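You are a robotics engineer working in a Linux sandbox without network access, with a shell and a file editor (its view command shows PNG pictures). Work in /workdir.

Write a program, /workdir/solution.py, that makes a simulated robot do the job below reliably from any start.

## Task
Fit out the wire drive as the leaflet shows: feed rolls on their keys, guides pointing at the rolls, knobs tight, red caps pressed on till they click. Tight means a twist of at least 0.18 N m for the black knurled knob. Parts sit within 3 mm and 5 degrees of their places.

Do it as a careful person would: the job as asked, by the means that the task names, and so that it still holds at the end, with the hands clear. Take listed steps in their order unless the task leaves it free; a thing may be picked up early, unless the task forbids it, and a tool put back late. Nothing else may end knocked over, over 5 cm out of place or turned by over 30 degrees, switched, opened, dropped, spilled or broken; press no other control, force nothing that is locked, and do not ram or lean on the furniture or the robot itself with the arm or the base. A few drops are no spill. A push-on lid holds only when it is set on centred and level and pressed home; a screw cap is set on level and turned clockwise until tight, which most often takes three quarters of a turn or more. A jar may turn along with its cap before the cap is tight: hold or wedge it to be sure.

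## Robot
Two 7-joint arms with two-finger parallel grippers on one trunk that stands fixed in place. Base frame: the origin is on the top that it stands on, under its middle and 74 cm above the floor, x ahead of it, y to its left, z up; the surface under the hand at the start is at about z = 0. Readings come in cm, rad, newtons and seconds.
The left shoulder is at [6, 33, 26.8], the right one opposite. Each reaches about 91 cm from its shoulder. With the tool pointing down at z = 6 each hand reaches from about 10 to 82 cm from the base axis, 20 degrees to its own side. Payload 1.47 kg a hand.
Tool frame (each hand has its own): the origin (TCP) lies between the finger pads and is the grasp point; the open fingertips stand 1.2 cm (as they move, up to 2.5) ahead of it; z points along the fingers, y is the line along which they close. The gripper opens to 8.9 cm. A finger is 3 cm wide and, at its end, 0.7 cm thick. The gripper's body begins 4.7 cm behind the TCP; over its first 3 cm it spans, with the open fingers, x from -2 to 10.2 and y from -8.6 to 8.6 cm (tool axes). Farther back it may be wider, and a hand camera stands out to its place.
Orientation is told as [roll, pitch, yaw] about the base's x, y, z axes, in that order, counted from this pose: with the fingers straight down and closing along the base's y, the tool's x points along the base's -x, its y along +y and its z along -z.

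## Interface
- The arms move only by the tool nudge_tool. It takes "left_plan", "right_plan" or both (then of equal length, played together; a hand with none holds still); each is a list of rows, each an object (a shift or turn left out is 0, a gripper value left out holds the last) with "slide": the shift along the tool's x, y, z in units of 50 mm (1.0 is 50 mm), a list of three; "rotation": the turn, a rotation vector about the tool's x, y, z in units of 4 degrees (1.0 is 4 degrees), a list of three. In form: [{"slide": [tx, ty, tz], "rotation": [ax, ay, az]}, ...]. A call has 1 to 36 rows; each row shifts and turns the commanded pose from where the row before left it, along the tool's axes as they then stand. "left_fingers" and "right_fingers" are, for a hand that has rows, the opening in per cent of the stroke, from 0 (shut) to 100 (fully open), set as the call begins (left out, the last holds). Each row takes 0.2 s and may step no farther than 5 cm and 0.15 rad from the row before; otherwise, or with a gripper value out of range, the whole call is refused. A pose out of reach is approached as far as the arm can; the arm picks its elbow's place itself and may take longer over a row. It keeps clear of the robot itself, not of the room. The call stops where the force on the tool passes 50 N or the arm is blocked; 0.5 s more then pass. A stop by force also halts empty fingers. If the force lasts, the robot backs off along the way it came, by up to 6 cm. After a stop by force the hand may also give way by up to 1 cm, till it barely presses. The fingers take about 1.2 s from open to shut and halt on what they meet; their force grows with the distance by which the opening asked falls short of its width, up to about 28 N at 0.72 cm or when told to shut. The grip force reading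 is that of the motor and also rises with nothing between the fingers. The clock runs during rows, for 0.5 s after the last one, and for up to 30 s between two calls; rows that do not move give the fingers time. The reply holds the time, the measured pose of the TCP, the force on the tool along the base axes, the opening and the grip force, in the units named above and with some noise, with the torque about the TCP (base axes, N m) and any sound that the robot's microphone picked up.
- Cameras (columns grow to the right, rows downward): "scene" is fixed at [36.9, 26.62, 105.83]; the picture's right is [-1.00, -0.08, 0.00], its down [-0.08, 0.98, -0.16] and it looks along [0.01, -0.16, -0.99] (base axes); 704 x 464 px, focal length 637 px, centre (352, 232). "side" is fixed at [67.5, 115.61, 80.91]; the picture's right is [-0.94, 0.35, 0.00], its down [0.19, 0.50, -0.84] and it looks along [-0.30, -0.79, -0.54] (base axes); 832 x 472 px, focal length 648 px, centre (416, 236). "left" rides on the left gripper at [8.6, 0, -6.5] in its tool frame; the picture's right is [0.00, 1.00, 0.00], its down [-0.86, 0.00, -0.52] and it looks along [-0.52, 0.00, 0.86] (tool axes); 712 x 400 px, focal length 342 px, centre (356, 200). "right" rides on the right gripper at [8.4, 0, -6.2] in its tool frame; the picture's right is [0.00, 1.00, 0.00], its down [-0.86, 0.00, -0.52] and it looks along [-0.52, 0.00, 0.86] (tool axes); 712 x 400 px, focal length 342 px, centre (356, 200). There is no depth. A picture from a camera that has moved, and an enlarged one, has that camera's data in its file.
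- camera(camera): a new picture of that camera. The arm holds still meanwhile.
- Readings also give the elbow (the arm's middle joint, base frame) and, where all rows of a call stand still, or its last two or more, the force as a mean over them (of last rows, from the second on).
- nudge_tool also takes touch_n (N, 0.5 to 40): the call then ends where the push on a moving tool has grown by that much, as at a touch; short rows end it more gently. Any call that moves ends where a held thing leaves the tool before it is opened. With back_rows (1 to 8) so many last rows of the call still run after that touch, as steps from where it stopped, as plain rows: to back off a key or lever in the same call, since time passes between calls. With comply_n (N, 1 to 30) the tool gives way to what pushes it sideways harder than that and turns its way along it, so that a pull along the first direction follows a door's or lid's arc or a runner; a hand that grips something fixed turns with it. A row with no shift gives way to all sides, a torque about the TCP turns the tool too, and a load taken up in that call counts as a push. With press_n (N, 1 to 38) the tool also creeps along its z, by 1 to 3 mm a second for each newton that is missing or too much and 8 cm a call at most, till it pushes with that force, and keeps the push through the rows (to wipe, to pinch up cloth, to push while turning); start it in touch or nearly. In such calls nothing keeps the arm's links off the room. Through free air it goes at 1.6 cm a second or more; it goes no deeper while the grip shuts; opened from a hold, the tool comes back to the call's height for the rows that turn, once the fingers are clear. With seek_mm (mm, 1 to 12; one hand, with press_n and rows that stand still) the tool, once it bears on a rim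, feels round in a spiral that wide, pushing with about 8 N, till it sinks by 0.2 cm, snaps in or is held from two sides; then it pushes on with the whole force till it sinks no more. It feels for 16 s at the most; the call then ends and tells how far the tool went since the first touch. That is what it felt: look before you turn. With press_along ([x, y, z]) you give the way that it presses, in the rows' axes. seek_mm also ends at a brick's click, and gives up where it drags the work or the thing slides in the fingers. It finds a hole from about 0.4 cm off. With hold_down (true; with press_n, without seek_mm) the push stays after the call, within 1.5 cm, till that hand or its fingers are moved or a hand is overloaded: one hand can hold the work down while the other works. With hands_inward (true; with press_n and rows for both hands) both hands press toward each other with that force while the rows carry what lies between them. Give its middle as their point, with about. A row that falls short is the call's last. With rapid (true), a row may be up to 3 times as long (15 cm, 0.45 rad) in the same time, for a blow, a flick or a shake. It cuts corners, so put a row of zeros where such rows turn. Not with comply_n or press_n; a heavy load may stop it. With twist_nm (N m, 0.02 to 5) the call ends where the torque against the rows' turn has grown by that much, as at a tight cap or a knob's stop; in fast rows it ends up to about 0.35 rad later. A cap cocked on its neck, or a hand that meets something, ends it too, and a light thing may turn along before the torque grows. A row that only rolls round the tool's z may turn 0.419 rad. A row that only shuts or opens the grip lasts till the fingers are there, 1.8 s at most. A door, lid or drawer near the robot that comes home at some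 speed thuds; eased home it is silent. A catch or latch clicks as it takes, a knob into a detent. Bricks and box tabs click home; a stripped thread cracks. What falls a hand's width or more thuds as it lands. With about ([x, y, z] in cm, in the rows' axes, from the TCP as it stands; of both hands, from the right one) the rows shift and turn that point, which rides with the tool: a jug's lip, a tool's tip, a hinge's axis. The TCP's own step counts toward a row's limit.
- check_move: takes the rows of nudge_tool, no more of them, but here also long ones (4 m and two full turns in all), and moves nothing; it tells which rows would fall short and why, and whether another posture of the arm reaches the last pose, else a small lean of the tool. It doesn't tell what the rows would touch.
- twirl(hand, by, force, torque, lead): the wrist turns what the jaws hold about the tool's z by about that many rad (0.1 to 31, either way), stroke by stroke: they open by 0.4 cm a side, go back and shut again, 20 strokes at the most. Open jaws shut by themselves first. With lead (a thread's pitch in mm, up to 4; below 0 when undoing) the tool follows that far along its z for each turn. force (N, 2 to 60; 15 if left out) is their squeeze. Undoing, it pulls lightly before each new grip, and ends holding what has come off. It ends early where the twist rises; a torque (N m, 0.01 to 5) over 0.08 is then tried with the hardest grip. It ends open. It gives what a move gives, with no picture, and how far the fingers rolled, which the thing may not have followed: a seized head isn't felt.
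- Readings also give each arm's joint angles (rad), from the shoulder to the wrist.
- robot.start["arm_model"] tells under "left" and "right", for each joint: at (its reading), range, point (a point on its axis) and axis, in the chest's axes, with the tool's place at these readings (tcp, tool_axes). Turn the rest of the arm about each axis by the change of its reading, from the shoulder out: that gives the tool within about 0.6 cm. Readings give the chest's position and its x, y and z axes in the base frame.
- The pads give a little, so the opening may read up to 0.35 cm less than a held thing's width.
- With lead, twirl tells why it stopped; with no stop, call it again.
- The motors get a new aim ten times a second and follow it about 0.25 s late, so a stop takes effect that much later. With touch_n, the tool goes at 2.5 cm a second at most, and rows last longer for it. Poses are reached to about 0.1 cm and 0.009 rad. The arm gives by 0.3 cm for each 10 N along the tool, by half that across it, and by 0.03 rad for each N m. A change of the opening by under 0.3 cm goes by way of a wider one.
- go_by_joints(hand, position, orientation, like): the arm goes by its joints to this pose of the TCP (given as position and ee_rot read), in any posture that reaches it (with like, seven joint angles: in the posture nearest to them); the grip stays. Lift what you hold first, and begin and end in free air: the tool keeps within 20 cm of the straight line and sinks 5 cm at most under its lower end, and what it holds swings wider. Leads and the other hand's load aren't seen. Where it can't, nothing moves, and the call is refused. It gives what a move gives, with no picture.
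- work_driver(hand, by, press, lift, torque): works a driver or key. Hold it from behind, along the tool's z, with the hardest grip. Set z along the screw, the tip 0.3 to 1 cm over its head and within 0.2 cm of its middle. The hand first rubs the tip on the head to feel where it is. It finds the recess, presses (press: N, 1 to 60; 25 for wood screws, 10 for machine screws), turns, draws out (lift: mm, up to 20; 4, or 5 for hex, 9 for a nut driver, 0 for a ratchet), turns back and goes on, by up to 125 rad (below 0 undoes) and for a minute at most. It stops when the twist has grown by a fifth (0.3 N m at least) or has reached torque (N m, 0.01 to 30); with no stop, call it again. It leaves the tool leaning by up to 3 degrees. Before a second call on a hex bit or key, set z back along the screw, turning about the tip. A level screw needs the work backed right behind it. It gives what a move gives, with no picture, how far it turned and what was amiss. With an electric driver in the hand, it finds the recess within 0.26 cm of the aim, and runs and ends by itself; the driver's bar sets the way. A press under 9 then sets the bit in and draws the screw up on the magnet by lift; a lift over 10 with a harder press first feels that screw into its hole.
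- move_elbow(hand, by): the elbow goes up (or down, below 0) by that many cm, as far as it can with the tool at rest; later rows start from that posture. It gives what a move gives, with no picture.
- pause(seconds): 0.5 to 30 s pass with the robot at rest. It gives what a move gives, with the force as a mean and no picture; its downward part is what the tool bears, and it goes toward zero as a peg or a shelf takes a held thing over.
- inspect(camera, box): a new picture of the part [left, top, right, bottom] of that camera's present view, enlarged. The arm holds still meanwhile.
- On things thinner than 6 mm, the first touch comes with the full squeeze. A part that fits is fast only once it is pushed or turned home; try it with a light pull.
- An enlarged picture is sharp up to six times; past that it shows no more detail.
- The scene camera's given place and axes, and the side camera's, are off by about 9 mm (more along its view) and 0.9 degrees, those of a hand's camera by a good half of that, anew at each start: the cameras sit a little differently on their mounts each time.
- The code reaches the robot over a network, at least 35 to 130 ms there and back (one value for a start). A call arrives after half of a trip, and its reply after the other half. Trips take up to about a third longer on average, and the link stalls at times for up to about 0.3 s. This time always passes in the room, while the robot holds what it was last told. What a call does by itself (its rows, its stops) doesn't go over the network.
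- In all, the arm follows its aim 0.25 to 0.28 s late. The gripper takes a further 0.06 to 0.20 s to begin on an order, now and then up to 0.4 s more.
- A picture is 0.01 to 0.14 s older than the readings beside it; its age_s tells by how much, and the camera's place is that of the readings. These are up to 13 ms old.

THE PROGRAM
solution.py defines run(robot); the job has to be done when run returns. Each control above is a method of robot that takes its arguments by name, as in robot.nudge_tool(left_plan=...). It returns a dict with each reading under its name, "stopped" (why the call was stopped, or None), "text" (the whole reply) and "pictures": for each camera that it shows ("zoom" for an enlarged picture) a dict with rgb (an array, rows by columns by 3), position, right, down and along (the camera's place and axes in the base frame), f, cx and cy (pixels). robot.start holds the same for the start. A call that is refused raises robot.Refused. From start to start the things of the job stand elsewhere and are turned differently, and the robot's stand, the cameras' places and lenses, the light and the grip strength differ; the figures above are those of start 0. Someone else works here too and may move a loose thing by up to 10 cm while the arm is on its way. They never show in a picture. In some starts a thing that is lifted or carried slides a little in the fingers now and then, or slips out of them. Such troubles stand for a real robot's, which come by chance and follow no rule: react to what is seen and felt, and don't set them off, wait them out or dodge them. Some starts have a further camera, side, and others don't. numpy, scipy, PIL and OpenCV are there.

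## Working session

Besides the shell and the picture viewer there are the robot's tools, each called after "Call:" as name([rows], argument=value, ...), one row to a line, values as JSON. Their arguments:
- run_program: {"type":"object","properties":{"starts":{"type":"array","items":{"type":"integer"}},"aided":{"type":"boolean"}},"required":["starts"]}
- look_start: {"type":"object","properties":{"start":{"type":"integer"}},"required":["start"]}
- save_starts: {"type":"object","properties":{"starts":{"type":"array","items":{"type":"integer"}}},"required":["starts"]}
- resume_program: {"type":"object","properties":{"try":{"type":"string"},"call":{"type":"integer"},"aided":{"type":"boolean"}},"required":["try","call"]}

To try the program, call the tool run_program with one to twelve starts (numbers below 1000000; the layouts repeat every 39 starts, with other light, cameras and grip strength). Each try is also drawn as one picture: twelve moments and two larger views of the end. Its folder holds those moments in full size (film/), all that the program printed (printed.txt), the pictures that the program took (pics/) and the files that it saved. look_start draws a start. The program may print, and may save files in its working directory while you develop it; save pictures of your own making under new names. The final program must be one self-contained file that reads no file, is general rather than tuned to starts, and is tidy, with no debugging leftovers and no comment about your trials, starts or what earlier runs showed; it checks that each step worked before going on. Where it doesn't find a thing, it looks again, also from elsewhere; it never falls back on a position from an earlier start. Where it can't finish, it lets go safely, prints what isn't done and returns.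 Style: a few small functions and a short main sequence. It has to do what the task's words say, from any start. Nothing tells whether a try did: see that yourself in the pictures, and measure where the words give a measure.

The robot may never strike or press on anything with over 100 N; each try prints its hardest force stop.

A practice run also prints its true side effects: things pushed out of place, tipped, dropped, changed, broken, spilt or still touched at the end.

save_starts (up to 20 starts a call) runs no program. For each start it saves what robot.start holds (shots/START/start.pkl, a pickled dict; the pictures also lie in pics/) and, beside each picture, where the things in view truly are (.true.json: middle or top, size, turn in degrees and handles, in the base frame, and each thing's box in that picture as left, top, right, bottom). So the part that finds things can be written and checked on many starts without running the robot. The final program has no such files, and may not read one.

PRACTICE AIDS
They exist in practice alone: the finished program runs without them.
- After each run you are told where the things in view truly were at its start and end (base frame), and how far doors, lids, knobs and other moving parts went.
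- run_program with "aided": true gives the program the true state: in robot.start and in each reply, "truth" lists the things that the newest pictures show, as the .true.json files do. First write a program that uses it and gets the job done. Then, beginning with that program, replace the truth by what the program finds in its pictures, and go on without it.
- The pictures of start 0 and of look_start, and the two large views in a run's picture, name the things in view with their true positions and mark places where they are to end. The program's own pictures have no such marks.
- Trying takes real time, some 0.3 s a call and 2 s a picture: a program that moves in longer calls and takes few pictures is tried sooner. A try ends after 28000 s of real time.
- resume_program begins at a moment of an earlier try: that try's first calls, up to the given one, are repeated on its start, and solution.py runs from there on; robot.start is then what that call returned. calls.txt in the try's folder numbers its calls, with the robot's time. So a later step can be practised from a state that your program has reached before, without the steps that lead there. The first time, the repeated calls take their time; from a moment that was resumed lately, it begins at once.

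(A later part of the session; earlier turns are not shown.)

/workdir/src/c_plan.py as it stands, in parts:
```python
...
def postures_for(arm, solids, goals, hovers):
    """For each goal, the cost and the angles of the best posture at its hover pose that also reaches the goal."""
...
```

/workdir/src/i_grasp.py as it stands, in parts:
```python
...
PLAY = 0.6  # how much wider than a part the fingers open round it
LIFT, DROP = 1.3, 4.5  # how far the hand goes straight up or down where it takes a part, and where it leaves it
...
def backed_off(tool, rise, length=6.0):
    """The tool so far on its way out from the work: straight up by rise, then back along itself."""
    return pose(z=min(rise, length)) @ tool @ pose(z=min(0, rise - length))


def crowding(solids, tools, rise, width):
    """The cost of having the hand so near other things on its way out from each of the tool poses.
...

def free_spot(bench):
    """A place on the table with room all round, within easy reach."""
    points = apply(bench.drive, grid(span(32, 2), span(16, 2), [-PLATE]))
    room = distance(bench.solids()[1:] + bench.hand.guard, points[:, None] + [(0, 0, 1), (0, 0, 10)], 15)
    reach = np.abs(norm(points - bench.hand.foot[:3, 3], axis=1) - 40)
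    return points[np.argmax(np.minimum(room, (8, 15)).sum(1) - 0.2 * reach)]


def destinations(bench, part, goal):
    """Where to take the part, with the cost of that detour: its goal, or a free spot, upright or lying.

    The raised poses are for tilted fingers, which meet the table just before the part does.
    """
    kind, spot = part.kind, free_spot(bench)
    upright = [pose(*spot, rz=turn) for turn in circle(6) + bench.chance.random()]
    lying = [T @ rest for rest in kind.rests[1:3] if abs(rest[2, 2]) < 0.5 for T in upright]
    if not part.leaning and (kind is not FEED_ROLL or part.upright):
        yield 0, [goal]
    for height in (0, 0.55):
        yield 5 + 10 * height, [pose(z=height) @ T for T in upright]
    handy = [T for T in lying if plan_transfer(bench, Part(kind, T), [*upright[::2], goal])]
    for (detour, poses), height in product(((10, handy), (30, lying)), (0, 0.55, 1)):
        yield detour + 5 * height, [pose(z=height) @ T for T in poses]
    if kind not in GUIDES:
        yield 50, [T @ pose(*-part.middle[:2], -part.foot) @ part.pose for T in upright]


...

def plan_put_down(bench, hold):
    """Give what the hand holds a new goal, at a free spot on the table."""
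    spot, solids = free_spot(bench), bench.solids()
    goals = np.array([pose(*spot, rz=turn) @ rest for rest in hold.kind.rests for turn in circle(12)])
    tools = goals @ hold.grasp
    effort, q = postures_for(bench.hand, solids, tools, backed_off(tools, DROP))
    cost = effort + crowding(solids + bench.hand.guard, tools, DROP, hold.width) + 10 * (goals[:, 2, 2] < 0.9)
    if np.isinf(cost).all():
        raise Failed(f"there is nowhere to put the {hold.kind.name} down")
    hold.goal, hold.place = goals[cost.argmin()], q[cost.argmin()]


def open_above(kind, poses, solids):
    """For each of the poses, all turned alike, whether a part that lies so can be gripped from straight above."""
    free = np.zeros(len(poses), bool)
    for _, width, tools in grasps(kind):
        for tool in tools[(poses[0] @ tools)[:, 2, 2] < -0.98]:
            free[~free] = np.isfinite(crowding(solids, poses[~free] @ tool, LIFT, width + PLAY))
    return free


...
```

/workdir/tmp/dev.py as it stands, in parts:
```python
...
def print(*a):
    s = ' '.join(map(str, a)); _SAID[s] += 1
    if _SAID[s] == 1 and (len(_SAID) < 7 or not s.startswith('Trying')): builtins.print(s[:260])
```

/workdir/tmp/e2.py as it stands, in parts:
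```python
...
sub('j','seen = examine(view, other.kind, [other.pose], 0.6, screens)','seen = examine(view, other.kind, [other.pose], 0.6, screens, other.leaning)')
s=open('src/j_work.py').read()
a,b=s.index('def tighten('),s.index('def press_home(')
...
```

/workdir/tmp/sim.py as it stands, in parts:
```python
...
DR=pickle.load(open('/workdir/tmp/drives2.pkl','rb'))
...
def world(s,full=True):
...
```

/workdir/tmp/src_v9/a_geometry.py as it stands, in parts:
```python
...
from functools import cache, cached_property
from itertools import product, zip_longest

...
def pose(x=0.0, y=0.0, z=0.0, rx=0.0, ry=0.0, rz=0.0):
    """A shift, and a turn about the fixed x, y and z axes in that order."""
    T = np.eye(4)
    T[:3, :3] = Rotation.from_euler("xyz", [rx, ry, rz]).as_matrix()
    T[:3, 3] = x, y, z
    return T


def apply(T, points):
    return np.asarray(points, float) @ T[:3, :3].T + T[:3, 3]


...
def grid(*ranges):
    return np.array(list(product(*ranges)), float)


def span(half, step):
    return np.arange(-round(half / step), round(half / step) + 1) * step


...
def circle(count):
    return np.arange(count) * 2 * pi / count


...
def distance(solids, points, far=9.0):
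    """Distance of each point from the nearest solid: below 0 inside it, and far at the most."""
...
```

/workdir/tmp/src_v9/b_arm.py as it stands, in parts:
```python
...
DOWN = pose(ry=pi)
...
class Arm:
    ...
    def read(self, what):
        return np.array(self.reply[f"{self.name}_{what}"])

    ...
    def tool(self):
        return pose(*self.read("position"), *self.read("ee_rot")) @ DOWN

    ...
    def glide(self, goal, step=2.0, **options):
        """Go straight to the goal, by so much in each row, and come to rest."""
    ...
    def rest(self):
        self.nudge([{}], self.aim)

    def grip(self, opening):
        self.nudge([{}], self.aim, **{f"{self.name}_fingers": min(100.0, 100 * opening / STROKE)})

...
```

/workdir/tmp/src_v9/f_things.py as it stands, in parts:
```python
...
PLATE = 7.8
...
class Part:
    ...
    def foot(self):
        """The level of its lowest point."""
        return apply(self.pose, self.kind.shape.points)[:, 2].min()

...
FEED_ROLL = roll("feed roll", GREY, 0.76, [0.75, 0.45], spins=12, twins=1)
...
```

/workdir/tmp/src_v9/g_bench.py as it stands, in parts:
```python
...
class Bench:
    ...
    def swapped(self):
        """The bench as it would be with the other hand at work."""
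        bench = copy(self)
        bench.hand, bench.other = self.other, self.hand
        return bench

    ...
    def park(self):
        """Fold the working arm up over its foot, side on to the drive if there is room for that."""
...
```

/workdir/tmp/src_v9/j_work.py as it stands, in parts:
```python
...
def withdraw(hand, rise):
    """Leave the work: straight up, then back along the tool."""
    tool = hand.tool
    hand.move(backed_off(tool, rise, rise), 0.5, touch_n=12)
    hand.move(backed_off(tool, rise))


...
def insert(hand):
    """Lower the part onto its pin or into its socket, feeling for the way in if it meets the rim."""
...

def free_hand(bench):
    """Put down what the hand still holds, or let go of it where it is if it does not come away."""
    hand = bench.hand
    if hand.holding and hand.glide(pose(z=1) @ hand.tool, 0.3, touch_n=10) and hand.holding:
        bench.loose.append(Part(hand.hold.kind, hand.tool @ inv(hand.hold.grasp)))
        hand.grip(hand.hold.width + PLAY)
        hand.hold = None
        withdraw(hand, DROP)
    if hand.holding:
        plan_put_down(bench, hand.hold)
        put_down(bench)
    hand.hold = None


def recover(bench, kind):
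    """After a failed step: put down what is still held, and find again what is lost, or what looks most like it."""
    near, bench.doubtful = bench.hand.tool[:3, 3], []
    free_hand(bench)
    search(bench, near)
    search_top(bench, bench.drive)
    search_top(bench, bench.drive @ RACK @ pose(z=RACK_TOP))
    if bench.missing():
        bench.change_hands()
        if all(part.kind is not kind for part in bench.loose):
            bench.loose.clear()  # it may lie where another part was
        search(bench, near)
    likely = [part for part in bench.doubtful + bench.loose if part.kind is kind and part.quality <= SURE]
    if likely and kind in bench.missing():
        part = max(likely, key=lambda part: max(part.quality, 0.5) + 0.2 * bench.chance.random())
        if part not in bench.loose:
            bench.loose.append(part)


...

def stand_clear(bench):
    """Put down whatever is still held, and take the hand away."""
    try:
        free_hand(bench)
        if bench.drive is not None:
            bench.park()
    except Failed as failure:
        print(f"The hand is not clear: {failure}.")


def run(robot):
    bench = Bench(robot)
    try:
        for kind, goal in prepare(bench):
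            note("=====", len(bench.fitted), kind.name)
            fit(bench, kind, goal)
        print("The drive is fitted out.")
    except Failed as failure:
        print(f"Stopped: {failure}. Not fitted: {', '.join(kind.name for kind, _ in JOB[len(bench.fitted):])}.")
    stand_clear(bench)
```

```bash
cd /workdir; export OMP_NUM_THREADS=1; python3 - <<'E'
import sys; sys.path.insert(0,'tmp'); from sub import sub
s=open('src/i_grasp.py').read()
a=s.index('def free_spot('); b=s.index('def destinations(')
s=s[:a]+'''def free_spots(bench):
    """Places on the table that the hand can reach, apart from each other; first the handy ones with room all round."""
    hand, solids = bench.hand, bench.solids()
    points = apply(bench.drive, grid(span(32, 2), span(16, 2), [-PLATE]))
    room = distance(solids[1:] + hand.guard, points[:, None] + [(0, 0, 1), (0, 0, 10)], 15)
    order = np.argsort(0.2 * np.abs(norm(points - hand.foot[:3, 3], axis=1) - 40) - np.minimum(room, (8, 15)).sum(1))
    points = points[order[room[order, 0] > 5]]
    while len(points):
        tools = np.array([pose(*points[0, :2], 3, rz=turn) @ DOWN for turn in circle(6)])
        if np.isfinite(postures_for(hand, solids, tools, backed_off(tools, DROP))[0]).any():
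            yield points[0]
        points = points[norm(points - points[0], axis=1) > 7]


'''+s[b:]
a=s.index('def plan_put_down('); b=s.index('def open_above(')
s=s[:a]+'''def plan_put_down(bench, hold):
    """Give what the hand holds a new goal, at a free spot on the table; False if there is none."""
    hand, solids, lowest = bench.hand, bench.solids(), np.inf
    for rank, spot in enumerate(islice(free_spots(bench), 6)):
        goals = np.array([pose(*spot, rz=turn) @ rest for rest in hold.kind.rests for turn in circle(12)])
        tools = goals @ hold.grasp
        cost, q = postures_for(hand, solids, tools, backed_off(tools, DROP))
        cost += rank + crowding(solids + hand.guard, tools, DROP, hold.width) + 10 * (goals[:, 2, 2] < 0.9)
        if cost.min() < lowest:
            lowest, hold.goal, hold.place = cost.min(), goals[cost.argmin()], q[cost.argmin()]
    return lowest < np.inf


'''+s[b:]
open('src/i_grasp.py','w').write(s)
sub('i','''    kind, spot = part.kind, free_spot(bench)
    upright = [pose(*spot, rz=turn) for turn in circle(6) + bench.chance.random()]
    lying = [T @ rest for rest in kind.rests[1:3] if abs(rest[2, 2]) < 0.5 for T in upright]
    if not part.leaning and (kind is not FEED_ROLL or part.upright):
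        yield 0, [goal]
''','''    kind = part.kind
    if not part.leaning and (kind is not FEED_ROLL or part.upright):
        yield 0, [goal]
    turns = circle(6) + bench.chance.random()
    upright = [pose(*spot, rz=turn) for spot, turn in product(islice(free_spots(bench), 1), turns)]
    lying = [T @ rest for rest in kind.rests[1:3] if abs(rest[2, 2]) < 0.5 for T in upright]
''')
sub('a','import product, zip_longest','import islice, product, zip_longest')
s=open('src/j_work.py').read()
a=s.index('def free_hand('); b=s.index('def recover(')
s=s[:a]+'''def let_go(bench):
    """Lower what the hand holds onto whatever is below it, and leave it there."""
    hand, hold = bench.hand, bench.hand.hold
    hand.glide(pose(z=-hand.tool[2, 3]) @ hand.tool, 0.3, touch_n=3)
    hand.grip(hold.width + PLAY)
    hand.hold = None
    bench.loose.append(Part(hold.kind, hand.tool @ inv(hold.grasp)))
    withdraw(hand, DROP)


def free_hand(bench):
    """Put down what the hand still holds; let go of it where it is if it does not come away or has no place to go."""
    hand = bench.hand
    stuck = hand.holding and hand.glide(pose(z=1) @ hand.tool, 0.3, touch_n=10)
    if hand.holding:
        (let_go if stuck or not plan_put_down(bench, hand.hold) else put_down)(bench)
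    hand.hold = None


'''+s[b:]
a=s.index('def stand_clear('); b=s.index('def run(')
s=s[:a]+'''def stand_clear(bench):
    """Put down whatever is still held, and take the hand away."""
    for unload in (free_hand, let_go):
        try:
            if bench.hand.holding:
                unload(bench)
            return bench.drive is None or bench.park()
        except Failed as failure:
            print(f"The hand is not clear: {failure}.")


'''+s[b:]
open('src/j_work.py','w').write(s)
sub('j','''            return bench.drive is None or bench.park()
''','''            if bench.drive is not None:
                bench.park()
            return
''')
E
cd tmp; cat > t56.py <<'E'
from sim import *
import warnings; warnings.simplefilter('ignore')
for s in DR:
    b=world(s); o=[]
    for bb in (b,b.swapped()):
        sp=list(islice(free_spots(bb),6)); o.append(f"{len(sp)} "+str(apply(inv(b.drive),sp[0])[:2].round().astype(int))+" r%.0f"%norm(sp[0]-bb.hand.foot[:3,3]) if sp else 'NONE')
    print(s,*o,end=' || ')
E
python3 t56.py; sed -i 's/free_spot(\(b[a-z]*\))/next(free_spots(\1))/' drop*.py
```

```text
0 6 [-30 -16] r40 3 [28 16] r26 || 1 6 [ 32 -16] r42 6 [-20  -6] r41 || 2 6 [-24  12] r40 5 [-22  12] r38 || 3 6 [ 30 -16] r40 6 [-22  12] r32 || 4 6 [-30 -12] r45 5 [24 -2] r42 || 5 6 [ 32 -16] r33 6 [-12  14] r32 || 6 6 [-30 -16] r40 5 [20 -6] r41 || 7 6 [32 -6] r27 6 [-24  -2] r37 || 8 6 [-30  -6] r47 6 [-32   4] r36 || 9 6 [ 32 -16] r33 6 [-10 -16] r47 || 10 6 [32 -8] r48 6 [-26   4] r37 || 11 6 [-26 -16] r36 4 [20 -6] r41 || 12 6 [-32   8] r52 6 [-32   8] r43 || 13 6 [ 32 -14] r25 6 [-32  16] r44 || 14 6 [32 -8] r37 6 [22 -6] r70 || 15 6 [-32 -16] r46 6 [-28   6] r40 || 16 6 [-32  12] r42 4 [-32  12] r29 || 17 6 [-28   6] r35 4 [-24   2] r40 || 18 6 [-32 -16] r46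 4 [32 16] r28 || 19 6 [ 24 -16] r38 5 [-24  12] r36 || 20 6 [-30  16] r52 5 [-20  -4] r40 || 21 6 [-32  -6] r44 6 [-32  16] r49 || 22 6 [-30  -8] r45 6 [-28  16] r44 || 23 6 [ 32 -16] r45 3 [-22   6] r40 || 24 6 [-32  16] r46 6 [-32  16] r28 || 25 6 [-32  -8] r47 6 [-32  16] r42 || 26 6 [-32 -10] r47 2 [20 -2] r45 || 27 6 [ 30 -16] r40 6 [-28  12] r26 || 28 6 [-32  12] r55 6 [-32  12] r46 || 29 6 [-32 -12] r42 6 [-32 -10] r30 || 30 6 [-32  10] r57 2 [22 16] r32 || 31 6 [ 32 -14] r34 6 [-14  16] r30 || 32 6 [-16 -16] r30 5 [24 -4] r43 || 33 6 [32 -6] r31 2 [-26 -14] r34 || 34 6 [-22 -12] r37 6 [-22 -12] r34 || 36 6 [-32 -12] r42 6 [-32 -12] r29 || 37 6 [-22  -4] r41 6 [-22  -4] r38 || 38 6 [-32 -12] r42 6 [-32  12] r46 || 
```

```bash
cd /workdir; ls; ls src; wc -l src/*; cat final.sh; diff -r src tmp/src_v9
```

```text
__pycache__
build.sh
final.sh
pics
runs
shots
solution.py
src
start0
tmp
a_geometry.py
b_arm.py
c_plan.py
d_shapes.py
e_vision.py
f_things.py
g_bench.py
h_find.py
i_grasp.py
j_work.py
  127 src/a_geometry.py
  222 src/b_arm.py
   70 src/c_plan.py
   65 src/d_shapes.py
  165 src/e_vision.py
  119 src/f_things.py
  252 src/g_bench.py
  221 src/h_find.py
  230 src/i_grasp.py
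  384 src/j_work.py
 1855 total
#!/bin/bash
cd /workdir; cat src/[a-y]_*.py | grep -v '^ *note(' > solution.py; python3 -m py_compile solution.py && wc -l solution.py; grep -n "note(\|true_near" solution.py; python3 -m pyflakes solution.py 2>/dev/null; awk 'length>120{print FILENAME": "FNR": "length}' solution.py
diff -r src/a_geometry.py tmp/src_v9/a_geometry.py
9c9
< from itertools import islice, product, zip_longest
---
> from itertools import product, zip_longest
diff -r src/c_plan.py tmp/src_v9/c_plan.py
27c27
< def route(arm, start, goal, solids, hand, chance, margin=2.5):
---
> def route(arm, start, goal, solids, hand, chance):
36c36
<         needed = np.minimum(margin, at_ends - 0.15 + 3 * norm(q[:, None] - ends, axis=2)).min(1)
---
>         needed = np.minimum(2.5, at_ends - 0.15 + 3 * norm(q[:, None] - ends, axis=2)).min(1)
46,48c46,47
<             shift = chance.uniform(0.1, 1.3) * chance.normal((0, 0, 6), 9)
<             return arm.inverse((pose(*shift) @ T @ pose(rz=chance.normal(0, 0.6)))[None], q)[0][0]
<         return q + chance.uniform(0.3, 1.3) * chance.normal(0, [0.6, 0.3, 0.4, 0.3, 0.4, 0.4, 0.8])
---
>             return arm.inverse((pose(*chance.normal((0, 0, 6), 9)) @ T)[None], q)[0][0]
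>         return q + chance.normal(0, [0.6, 0.3, 0.4, 0.3, 0.4, 0.4, 0.8])
66,67d64
<     if margin > 1.5:
<         return route(arm, start, goal, solids, hand, chance, 1.5)
diff -r src/i_grasp.py tmp/src_v9/i_grasp.py
104,106c104,105
< def free_spots(bench):
<     """Places on the table that the hand can reach, apart from each other; first the handy ones with room all round."""
<     hand, solids = bench.hand, bench.solids()
---
> def free_spot(bench):
>     """A place on the table with room all round, within easy reach."""
108,115c107,109
<     room = distance(solids[1:] + hand.guard, points[:, None] + [(0, 0, 1), (0, 0, 10)], 15)
<     order = np.argsort(0.2 * np.abs(norm(points - hand.foot[:3, 3], axis=1) - 40) - np.minimum(room, (8, 15)).sum(1))
<     points = points[order[room[order, 0] > 5]]
<     while len(points):
<         tools = np.array([pose(*points[0, :2], 3, rz=turn) @ DOWN for turn in circle(6)])
<         if np.isfinite(postures_for(hand, solids, tools, backed_off(tools, DROP))[0]).any():
<             yield points[0]
<         points = points[norm(points - points[0], axis=1) > 7]
---
>     room = distance(bench.solids()[1:] + bench.hand.guard, points[:, None] + [(0, 0, 1), (0, 0, 10)], 15)
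>     reach = np.abs(norm(points - bench.hand.foot[:3, 3], axis=1) - 40)
>     return points[np.argmax(np.minimum(room, (8, 15)).sum(1) - 0.2 * reach)]
123c117,119
<     kind = part.kind
---
>     kind, spot = part.kind, free_spot(bench)
>     upright = [pose(*spot, rz=turn) for turn in circle(6) + bench.chance.random()]
>     lying = [T @ rest for rest in kind.rests[1:3] if abs(rest[2, 2]) < 0.5 for T in upright]
126,128d121
<     turns = circle(6) + bench.chance.random()
<     upright = [pose(*spot, rz=turn) for spot, turn in product(islice(free_spots(bench), 1), turns)]
<     lying = [T @ rest for rest in kind.rests[1:3] if abs(rest[2, 2]) < 0.5 for T in upright]
171,180c164,172
<     """Give what the hand holds a new goal, at a free spot on the table; False if there is none."""
<     hand, solids, lowest = bench.hand, bench.solids(), np.inf
<     for rank, spot in enumerate(islice(free_spots(bench), 6)):
<         goals = np.array([pose(*spot, rz=turn) @ rest for rest in hold.kind.rests for turn in circle(12)])
<         tools = goals @ hold.grasp
<         cost, q = postures_for(hand, solids, tools, backed_off(tools, DROP))
<         cost += rank + crowding(solids + hand.guard, tools, DROP, hold.width) + 10 * (goals[:, 2, 2] < 0.9)
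<         if cost.min() < lowest:
<             lowest, hold.goal, hold.place = cost.min(), goals[cost.argmin()], q[cost.argmin()]
<     return lowest < np.inf
---
>     """Give what the hand holds a new goal, at a free spot on the table."""
>     spot, solids = free_spot(bench), bench.solids()
>     goals = np.array([pose(*spot, rz=turn) @ rest for rest in hold.kind.rests for turn in circle(12)])
>     tools = goals @ hold.grasp
>     effort, q = postures_for(bench.hand, solids, tools, backed_off(tools, DROP))
>     cost = effort + crowding(solids + bench.hand.guard, tools, DROP, hold.width) + 10 * (goals[:, 2, 2] < 0.9)
>     if np.isinf(cost).all():
>         raise Failed(f"there is nowhere to put the {hold.kind.name} down")
>     hold.goal, hold.place = goals[cost.argmin()], q[cost.argmin()]
diff -r src/j_work.py tmp/src_v9/j_work.py
279,288d278
< def let_go(bench):
<     """Lower what the hand holds onto whatever is below it, and leave it there."""
<     hand, hold = bench.hand, bench.hand.hold
<     hand.glide(pose(z=-hand.tool[2, 3]) @ hand.tool, 0.3, touch_n=3)
<     hand.grip(hold.width + PLAY)
<     hand.hold = None
<     bench.loose.append(Part(hold.kind, hand.tool @ inv(hold.grasp)))
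<     withdraw(hand, DROP)
< 
< 
290c280
<     """Put down what the hand still holds; let go of it where it is if it does not come away or has no place to go."""
---
>     """Put down what the hand still holds, or let go of it where it is if it does not come away."""
292c282,286
<     stuck = hand.holding and hand.glide(pose(z=1) @ hand.tool, 0.3, touch_n=10)
---
>     if hand.holding and hand.glide(pose(z=1) @ hand.tool, 0.3, touch_n=10) and hand.holding:
>         bench.loose.append(Part(hand.hold.kind, hand.tool @ inv(hand.hold.grasp)))
>         hand.grip(hand.hold.width + PLAY)
>         hand.hold = None
>         withdraw(hand, DROP)
294c288,289
<         (let_go if stuck or not plan_put_down(bench, hand.hold) else put_down)(bench)
---
>         plan_put_down(bench, hand.hold)
>         put_down(bench)
364,372c359,364
<     for unload in (free_hand, let_go):
<         try:
<             if bench.hand.holding:
<                 unload(bench)
<             if bench.drive is not None:
<                 bench.park()
<             return
<         except Failed as failure:
<             print(f"The hand is not clear: {failure}.")
---
>     try:
>         free_hand(bench)
>         if bench.drive is not None:
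>             bench.park()
>     except Failed as failure:
>         print(f"The hand is not clear: {failure}.")
```

```bash
cd /workdir; cat src/a_geometry.py src/b_arm.py src/c_plan.py
```

```text
"""Fit out the wire drive: feed rolls, pressure rolls, guides, knobs, bridge, caps.

Lengths are in cm, angles in rad, and poses are 4 x 4 matrices in the robot's base frame.
"""
from collections import Counter
from copy import copy
from dataclasses import dataclass
from functools import cache, cached_property
from itertools import islice, product, zip_longest

import cv2
import numpy as np
from numpy import pi
from numpy.linalg import inv, norm
from scipy import ndimage
from scipy.spatial.transform import Rotation


class Failed(Exception):
    """A step did not work."""


# ---------------------------------------------------------------- geometry

def pose(x=0.0, y=0.0, z=0.0, rx=0.0, ry=0.0, rz=0.0):
    """A shift, and a turn about the fixed x, y and z axes in that order."""
    T = np.eye(4)
    T[:3, :3] = Rotation.from_euler("xyz", [rx, ry, rz]).as_matrix()
    T[:3, 3] = x, y, z
    return T


def apply(T, points):
    return np.asarray(points, float) @ T[:3, :3].T + T[:3, 3]


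def turn_of(T):
    return Rotation.from_matrix(T[..., :3, :3]).as_rotvec()


def yaw_of(T):
    return np.arctan2(T[1, 0], T[0, 0])


def apart(A, B):
    return norm(A[:3, 3] - B[:3, 3])


def unit(vectors):
    return vectors / (norm(vectors, axis=-1, keepdims=True) + 1e-12)


def grid(*ranges):
    return np.array(list(product(*ranges)), float)


def span(half, step):
    return np.arange(-round(half / step), round(half / step) + 1) * step


def wrap(angle):
    return (angle + pi) % (2 * pi) - pi


def circle(count):
    return np.arange(count) * 2 * pi / count


def box(T, x, y, z, rounding=0.0):
    """A solid that spans the given ranges in frame T, with its upright edges rounded."""
    low, high = np.array([x, y, z], float).T
    return inv(T @ pose(*(low + high) / 2)), (high - low) / 2, rounding


def post(T, radius, z):
    return box(T, (-radius, radius), (-radius, radius), z, radius)


def placed(solids, T):
    return [(own @ inv(T), half, rounding) for own, half, rounding in solids]


def grown(solids, by):
    return [(own, half + by, rounding + by) for own, half, rounding in solids]


def distance(solids, points, far=9.0):
    """Distance of each point from the nearest solid: below 0 inside it, and far at the most."""
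    flat = np.ascontiguousarray(points.reshape(-1, 3).T, np.float32)
    nearest, low, high = np.full(flat.shape[1], far, np.float32), flat.min(1), flat.max(1)
    for T, half, rounding in solids:
        if (np.abs(apply(T, (low + high) / 2)) - np.abs(T[:3, :3]) @ (high - low) / 2 < half + far).all():
            x, y, z = (np.abs(np.float32(T[:3, :3]) @ flat + np.float32(T[:3, 3:]))
                       - np.float32(half - [rounding, rounding, 0])[:, None])
            r = np.sqrt(x.clip(0) ** 2 + y.clip(0) ** 2) + np.minimum(np.maximum(x, y), 0) - np.float32(rounding)
            outside = np.sqrt(r.clip(0) ** 2 + z.clip(0) ** 2)
            nearest = np.minimum(nearest, outside + np.minimum(np.maximum(r, z), 0))
    return nearest.reshape(points.shape[:-1])


def riding(poses, balls):
    """The middles of the balls (x, y, z, radius) when they ride on each of the poses."""
    return balls[:, :3] @ poses[..., :3, :3].swapaxes(-1, -2) + poses[..., None, :3, 3]


def gap(solids, poses, balls):
    """For each pose, the clearance of the balls that ride on it."""
    return (distance(solids, riding(poses, balls), balls[:, 3].max() + 3) - balls[:, 3]).min(-1)


def hidden(solids, eye, points):
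    """Which of the points lie in or behind a solid, seen from the eye."""
    behind = np.zeros(points.shape[:-1], bool)
    for T, half, rounding in solids:
        start, half = apply(T, eye), half - [0.15 * rounding, 0.15 * rounding, 0]
        way = apply(T, points) - start + 1e-9
        a, b = (-half - start) / way, (half - start) / way
        behind |= np.maximum(np.minimum(a, b).max(-1), 0) < np.minimum(np.maximum(a, b).min(-1), 1)
    return behind


def beads(a, b, radius, spacing):
    """Balls in a row from a to b."""
    count = 1 + int(np.ceil(norm(np.subtract(a, b)) / spacing))
    return np.c_[np.linspace(a, b, count), np.full(count, radius)]


# ---------------------------------------------------------------- the robot

ORIGIN = np.eye(4)
DOWN = pose(ry=pi)
STROKE = 8.9
GUARD = 1.8  # the distance that the robot keeps from itself
# The right arm stretched upward, from its foot: link, two ends and radius. The left is its mirror image.
LINKS = [(2, (0, 7.5, 26.8), (0, 7.5, 39), 4.8), (2, (0, 0, 40), (0, 0, 47), 5),
         (3, (0, 0, 47), (5.3, 0, 56), 5), (4, (5.3, -9, 56), (-2.5, -9, 67), 4.5),
         (5, (-2.5, 0, 68), (-2.5, 0, 77), 4.5), (5, (-2.5, -6.5, 84), (-2.5, -5.5, 90.4), 3.8),
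         (6, (-2.5, 0, 90.4), (-10.1, 0, 90.4), 4.2), (6, (-10.1, 0, 87), (-10.1, 0, 99), 4.2)]
TRUNK = [post(ORIGIN, 5.05, (0, 5)), post(pose(-1), 4.9, (5, 11)),
         box(ORIGIN, (-12, 6), (-3.2, 3.2), (9, 11.5), 1), post(pose(-1, 0, 11, ry=-0.233), 2.2, (0, 120))]
# Starting values for joints 3, 5 and 6: the plain posture, then those that reach near the arm's own foot.
POSTURES = [(0, 0, 1.1)] + [(s * a, s * b, c) for s in (1, -1) for a, b, c in
                            ((0.8, 0.3, 1.1), (1.3, 1.2, 1.2), (0, 1.6, 0.3), (0.3, 2.6, -0.9), (-0.5, 2.4, -0.9))]
FOLDED = -0.6, 0, 1.3, 0, 2.5  # joints 2 to 6 with the hand drawn in above the arm's foot


def fingertip(opening):
    """How far the fingertips stand ahead of the TCP."""
    return np.sqrt(5.5 ** 2 - (opening / 2 - 0.9) ** 2) - 2.99


@cache
def finger_balls(opening):
    """Points on the outside of both fingers, and balls along their levers."""
    rows = [beads((-half, opening / 2 + out, fingertip(opening) - back),
                  (half, opening / 2 + out, fingertip(opening) - back), 0.4 * (out > 1.5), 0.5 if back == 0 else 1)
            for back, out, half in ((0, 0, 1.5), (0, 0.7, 1.5), (1, 0.7, 1.5), (1, 1.2, 0.9), (2, 0, 1.5),
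                                    (2, 0.7, 1.5), (2.4, 1.2, 0.9), (3.8, 0, 1.5), (3.8, 0.7, 1.5),
                                    (3.8, 2.0, 1.1), (5, 3.3, 1.1), (6.1, 4.1, 1.1))]
    side = np.vstack(rows)
    return np.vstack([side, side * [1, -1, 1, 1]])


def finger_solids(opening):
    """The fingers as they stand in a hand camera's view."""
    return [box(pose(0, 0, fingertip(opening), rz=turn) @ pose(y=opening / 2), x, y, z) for turn in (0, pi)
            for x, y, z in (((-1.6, 1.6), (0.06, 0.8), (-4, 0.1)), ((-1, 1), (0.7, 1.4), (-4, -1.1)),
                            ((-1.6, 1.6), (0.1, 2.4), (-8, -3.2)), ((-1.6, 1.6), (2, 4.5), (-8, -4.4)))]


def body_balls():
    """The gripper's body with its knuckles, motor box and camera."""
    return np.vstack([beads((0, -4, -6.7), (0, 4, -6.7), 2.1, 1.4), beads((0, -6, -7), (0, 6, -7), 1.5, 12),
                      beads((0, -3, -9.5), (0, 3, -9.5), 3, 2), beads((0, -2, -13), (0, 2, -13), 3.9, 2),
                      beads((-4, -1.5, -9.5), (-4, 1.5, -9.5), 1.8, 1.5), beads((3, 0, -12), (9, 0, -8), 1, 1.5),
                      beads((9.2, 0, -7.3), (9.2, 0, -7.3), 2.5, 1)])


BODY = body_balls()


class Arm:
    """One arm: its kinematics and shape, and the calls that move it."""

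    def __init__(self, robot, name):
        self.robot, self.name, self.reply = robot, name, robot.start
        model, chest = robot.start["arm_model"][name], np.array(robot.start["chest position"])
        self.limits = np.array(model["range"]).T + [[0.07], [-0.07]]
        self.limits[:, 3], self.limits[1, 5] = (0.4, 2.92), 2.6  # the elbow and the wrist keep off their far ends
        self.axes, self.points = np.array(model["axis"]), model["point"] + chest
        self.at, self.tcp = np.array(model["at"]), np.eye(4)
        self.tcp[:3, :3], self.tcp[:3, 3] = np.transpose(model["tool_axes"]), model["tcp"] + chest
        self.foot, self.side = pose(*self.points[0, :2]), np.sign(self.axes[0, 2])
        self.aim, self.heard, self.parked, self.shunned = self.tool, "", None, []
        upright = self.frames(np.zeros(7))
        self.links = [(7, np.c_[apply(self.tcp, BODY[:, :3]), BODY[:, 3]])]
        for link, a, b, radius in LINKS:
            ends = apply(inv(upright[link]) @ self.foot, np.array([a, b]) * [1, self.side, 1])
            self.links.append((link, beads(*ends, radius, 4)))
        self.column = [post(self.foot, 6.4, (0, 1.2)), post(self.foot, 5.2, (0, 32)),
                       box(self.foot, (-9.5, 0), (-2.5, 2.5), (0, 5))]
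        self.guard = self.column + [post(self.foot, 7.6, (0, 4)), post(self.foot, 8.2, (4, 32))]  # no hand gets in here

    def frames(self, q):
        """How each link has moved from the model's posture, for joint angles q (..., 7)."""
        T = np.broadcast_to(ORIGIN, q.shape[:-1] + (4, 4))
        frames = [T]
        for i, (axis, point) in enumerate(zip(self.axes, self.points)):
            K = np.zeros((4, 4))
            K[:3, :3] = np.cross(np.eye(3), axis / norm(axis))
            K[:3, 3] = -K[:3, :3] @ point
            angle = (q[..., i] - self.at[i])[..., None, None]
            T = T @ (ORIGIN + np.sin(angle) * K + (1 - np.cos(angle)) * K @ K)
            frames.append(T)
        return frames

    def forward(self, q):
        return self.frames(q)[7] @ self.tcp

    def inverse(self, goals, q, steps=14):
        """Joint angles near q for each of the goals, and whether they reach it."""
        q = np.array(np.broadcast_to(q, (len(goals), 7)), float)
        for _ in range(steps):
            frames = np.stack(self.frames(q), 1)
            T = frames[:, 7] @ self.tcp
            error = np.c_[goals[:, :3, 3] - T[:, :3, 3], 20 * turn_of(goals @ inv(T))]
            axes = np.einsum("nkij,kj->nki", frames[:, :7, :3, :3], self.axes)
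            points = np.einsum("nkij,kj->nki", frames[:, :7, :3, :3], self.points) + frames[:, :7, :3, 3]
            J = np.concatenate([np.cross(axes, T[:, None, :3, 3] - points), 20 * axes], 2)
            J[:, :6] *= np.where((q <= self.limits[0]) | (q >= self.limits[1]), 0.1, 1)[:, :6, None]
            step = (J @ np.linalg.solve(J.swapaxes(1, 2) @ J + 0.1 * np.eye(6), error[..., None]))[..., 0]
            q += step / np.maximum(1, np.abs(step).max(1, keepdims=True) / 0.5)
            q[:, :6] = np.clip(q[:, :6], *self.limits[:, :6])
        return q, norm(error, axis=1) < 0.05

    def solve(self, goals, postures):
        """Joint angles for each of the goals in its kind of posture, and whether they reach it."""
        wrist = (goals @ [0, 0, -24.7, 1])[:, :3] - self.foot[:3, 3]
        reach = np.clip((norm(wrist[:, :2], axis=1) - 30) / 40, 0, 1)
        q = np.tile([0, -0.5, 0, 2.7, 0, 0, 0], (len(goals), 1))
        q[:, [2, 4, 5]] = postures
        q += np.outer(reach, [0, 1.2, 0, -1.6, 0, 0.3, 0])
        offset = self.forward(q)[:, :2, 3] - self.foot[:2, 3]
        q[:, 0] = self.side * wrap(np.arctan2(wrist[:, 1], wrist[:, 0]) - np.arctan2(offset[:, 1], offset[:, 0]))
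        twist = inv(self.forward(q)) @ goals
        q[:, 6] = self.side * np.arctan2(twist[:, 1, 0] - twist[:, 0, 1], twist[:, 0, 0] + twist[:, 1, 1])
        q, reached = self.inverse(goals, q, 18)
        q[:, 6] = wrap(q[:, 6])
        return q, reached & (np.abs(q[:, 6]) < self.limits[1, 6] - 0.15)

    def link_gap(self, solids, q):
        """Clearance of the links from the solids, and of the wrist and hand from the arm's own first links."""
        frames = self.frames(q)
        points = np.concatenate([riding(frames[link], balls) for link, balls in self.links], -2)
        link, radius = np.array([(link, ball[3]) for link, balls in self.links for ball in balls]).T
        spans = norm(points[..., link < 3, None, :] - points[..., None, link > 5, :], axis=-1)
        return np.min([(distance(solids, points[..., link < 7, :]) - radius[link < 7]).min(-1),
                       (distance(self.column, points[..., link > 4, :]) - radius[link > 4] - GUARD).min(-1),
                       (spans - radius[link < 3, None] - radius[link > 5]).min((-1, -2))], 0)

    def solids(self):
        """The arm where it waits, as an obstacle for the other one."""
        q = self.q if self.parked is None else self.parked
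        frames = self.frames(q)
        groups = [(frames[link], balls) for link, balls in self.links[1:]]
        groups.append((self.forward(q), np.array([[0, 0, -1, 5], [0, 0, -8, 7], [9, 0, -7, 3.0]])))
        return self.guard + grown([post(pose(*apply(T, ball[:3])), ball[3], (-ball[3], ball[3]))
                                   for T, balls in groups for ball in balls[::max(1, len(balls) // 2)]], GUARD)

    def read(self, what):
        return np.array(self.reply[f"{self.name}_{what}"])

    @property
    def q(self):
        return self.read("joint angles")

    @property
    def tool(self):
        return pose(*self.read("position"), *self.read("ee_rot")) @ DOWN

    @property
    def opening(self):
        return float(self.read("width"))

    def call(self, control, aim=None, **arguments):
        """Run a control, and keep track of the commanded pose; returns why it stopped early, if it did."""
        try:
            self.reply = getattr(self.robot, control)(**arguments)
        except self.robot.Refused as refusal:
            raise Failed(f"{control} was refused: {refusal}")
        self.heard += str(self.reply.get("heard") or "")
        arrived = aim is not None and not self.reply["stopped"] and apart(aim, self.tool) < 0.25
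        self.aim = aim if arrived else self.tool
        return self.reply["stopped"]

    def nudge(self, rows, aim=None, **options):
        return self.call("nudge_tool", aim, **{f"{self.name}_plan": rows}, **options)

    def glide(self, goal, step=2.0, **options):
        """Go straight to the goal, by so much in each row, and come to rest."""
        change = inv(self.aim) @ goal
        shift, turn = change[:3, 3], turn_of(change)
        count = int(np.clip(np.ceil(max(norm(shift), 16 * norm(turn)) / step), 1, 34))
        rows = [{"slide": Rotation.from_rotvec(-turn * i / count).apply(shift / count / 5).tolist(),
                 "rotation": (np.degrees(turn / count) / 4).tolist()} for i in range(count)]
        return self.nudge(rows + [{}], goal, **options)

    def move(self, goal, step=2.0, **options):
        """Glide through free air; a second glide makes up for the arm's give where it comes from pressing."""
        for _ in range(2):
            stopped = self.glide(goal, step, **options)
            if stopped:
                break
            if apart(self.tool, goal) < 0.5:
                return
        raise Failed(f"the {self.name} hand did not arrive ({stopped or 'out of reach'})")

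    @property
    def down(self):
        """Straight down, in the tool's axes."""
        return (-self.tool[2, :3]).tolist()

    def rest(self):
        self.nudge([{}], self.aim)

    def grip(self, opening):
        self.nudge([{}], self.aim, **{f"{self.name}_fingers": min(100.0, 100 * opening / STROKE)})

    def swing(self, goal):
        """Go to the joint angles, in short pieces that keep to the checked way; False if the posture strays."""
        stops = np.linspace(self.q, goal, 2 + int(np.abs(goal - self.q)[:6].max() / 0.9))
        return all(self.hop(start, end) for start, end in zip(stops, stops[1:]))

    def hop(self, start, end):
        """One piece of a swing; where it is refused it is halved, and a short one is glided."""
        T = self.forward(end)
        try:
            self.call("go_by_joints", T, hand=self.name, position=T[:3, 3].tolist(), like=end.tolist(),
                      orientation=Rotation.from_matrix((T @ DOWN)[:3, :3]).as_euler("xyz").tolist())
        except Failed:
            note("halving", start, end, T)
            if np.abs(end - start).max() > 0.15:
                return self.hop(start, (start + end) / 2) and self.hop((start + end) / 2, end)
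            self.glide(T, touch_n=15)
        if self.reply["stopped"]:
            raise Failed(f"the {self.name} arm did not arrive ({self.reply['stopped']})")
        return np.abs(self.q - end).max() < 0.6 and apart(self.tool, T) < 0.6


# ---------------------------------------------------------------- ways through the room

def hand_balls(opening, load=None):
    """The whole hand in the tool's frame, with what it carries."""
    return np.vstack([finger_balls(opening), BODY] + ([] if load is None else [load]))


def postures_for(arm, solids, goals, hovers):
    """For each goal, the cost and the angles of the best posture at its hover pose that also reaches the goal."""
    count, kinds = len(goals), len(POSTURES)
    q, reached = arm.solve(np.repeat(goals, kinds, 0), np.tile(POSTURES, (count, 1)))
    above, reached_above = arm.inverse(np.repeat(hovers, kinds, 0), q, 8)
    both = np.stack([q, above], 1)
    slack = np.minimum(both - arm.limits[0], arm.limits[1] - both).min((1, 2))
    good = reached & reached_above & (slack > 0.03) & (np.abs(q - above).max(1) < 0.9)
    cost = np.full(len(q), np.inf)
    if good.any():
        room = arm.link_gap(solids, both[good]).min(1)
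        cost[good] = (np.where(room < 0.3, np.inf, 0.3 * np.maximum(0, 3 - room))
                      + 3 * np.maximum(0, 0.3 - slack[good]) + 0.2 * np.abs(q[good, 2]) + 1.5 * (q[good, 5] < 0)
                      + np.abs(above[good] - arm.q) @ [0.05, 0.05, 0.1, 0.05, 0.15, 0.05, 0.04]
                      + sum(4 * (np.abs(above[good] - failed).max(1) < 0.5) for failed in arm.shunned))
    best = cost.reshape(count, kinds).argmin(1) + kinds * np.arange(count)
    return cost[best], above[best]


def route(arm, start, goal, solids, hand, chance, margin=2.5):
    """Joint angles on a way to the goal that is clear for the arm and the hand's balls, grown from both ends."""
    ends = np.array([start, goal])

    def room(q):
        return np.minimum(arm.link_gap(solids, q) + 1, gap(solids + arm.guard, arm.forward(q), hand))

    def clear(a, b):
        q = np.linspace(a, b, 3 + int(np.abs(b - a) @ [14, 14, 10, 10, 6, 6, 3]))
        needed = np.minimum(margin, at_ends - 0.15 + 3 * norm(q[:, None] - ends, axis=2)).min(1)
        return all((room(q[i::3]) >= needed[i::3]).all() for i in (1, 0, 2))

    def step(q, attempt):
        T = arm.forward(q)
        if attempt < 6:
            return arm.inverse((pose(z=max(3, 19 + attempt // 2 * 7 - T[2, 3])) @ T)[None], q)[0][0]
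        if attempt < 8:
            return np.array([q[0], *FOLDED, q[6]])
        if attempt % 4 < 2:
            shift = chance.uniform(0.1, 1.3) * chance.normal((0, 0, 6), 9)
            return arm.inverse((pose(*shift) @ T @ pose(rz=chance.normal(0, 0.6)))[None], q)[0][0]
        return q + chance.uniform(0.3, 1.3) * chance.normal(0, [0.6, 0.3, 0.4, 0.3, 0.4, 0.4, 0.8])

    def shortened(way):
        far = next(i for i in range(len(way) - 1, 0, -1) if i == 1 or clear(way[0], way[i]))
        return [way[far]] + (shortened(way[far:]) if far < len(way) - 1 else [])

    at_ends, trees = room(ends), [[[q]] for q in ends]
    if clear(*ends):
        return [goal]
    for attempt in range(500):
        tree, other = trees[attempt % 2], trees[1 - attempt % 2]
        branch = tree[-1 if attempt < 8 else chance.integers(len(tree))]
        q = step(branch[-1], attempt).clip(*arm.limits)
        if (arm.forward(q)[2, 2:] < (0.2, 65)).all() and clear(branch[-1], q):
            tree.append(branch + [q])
            meeting = min(other, key=lambda way: norm(way[-1] - q) + chance.random() * (attempt > 7) - 0.3 * len(way))
            if clear(q, meeting[-1]):
                return shortened((tree[-1] + meeting[::-1])[::1 - 2 * (attempt % 2)])
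    if margin > 1.5:
        return route(arm, start, goal, solids, hand, chance, 1.5)
    raise Failed(f"there is no clear way for the {arm.name} arm")
```

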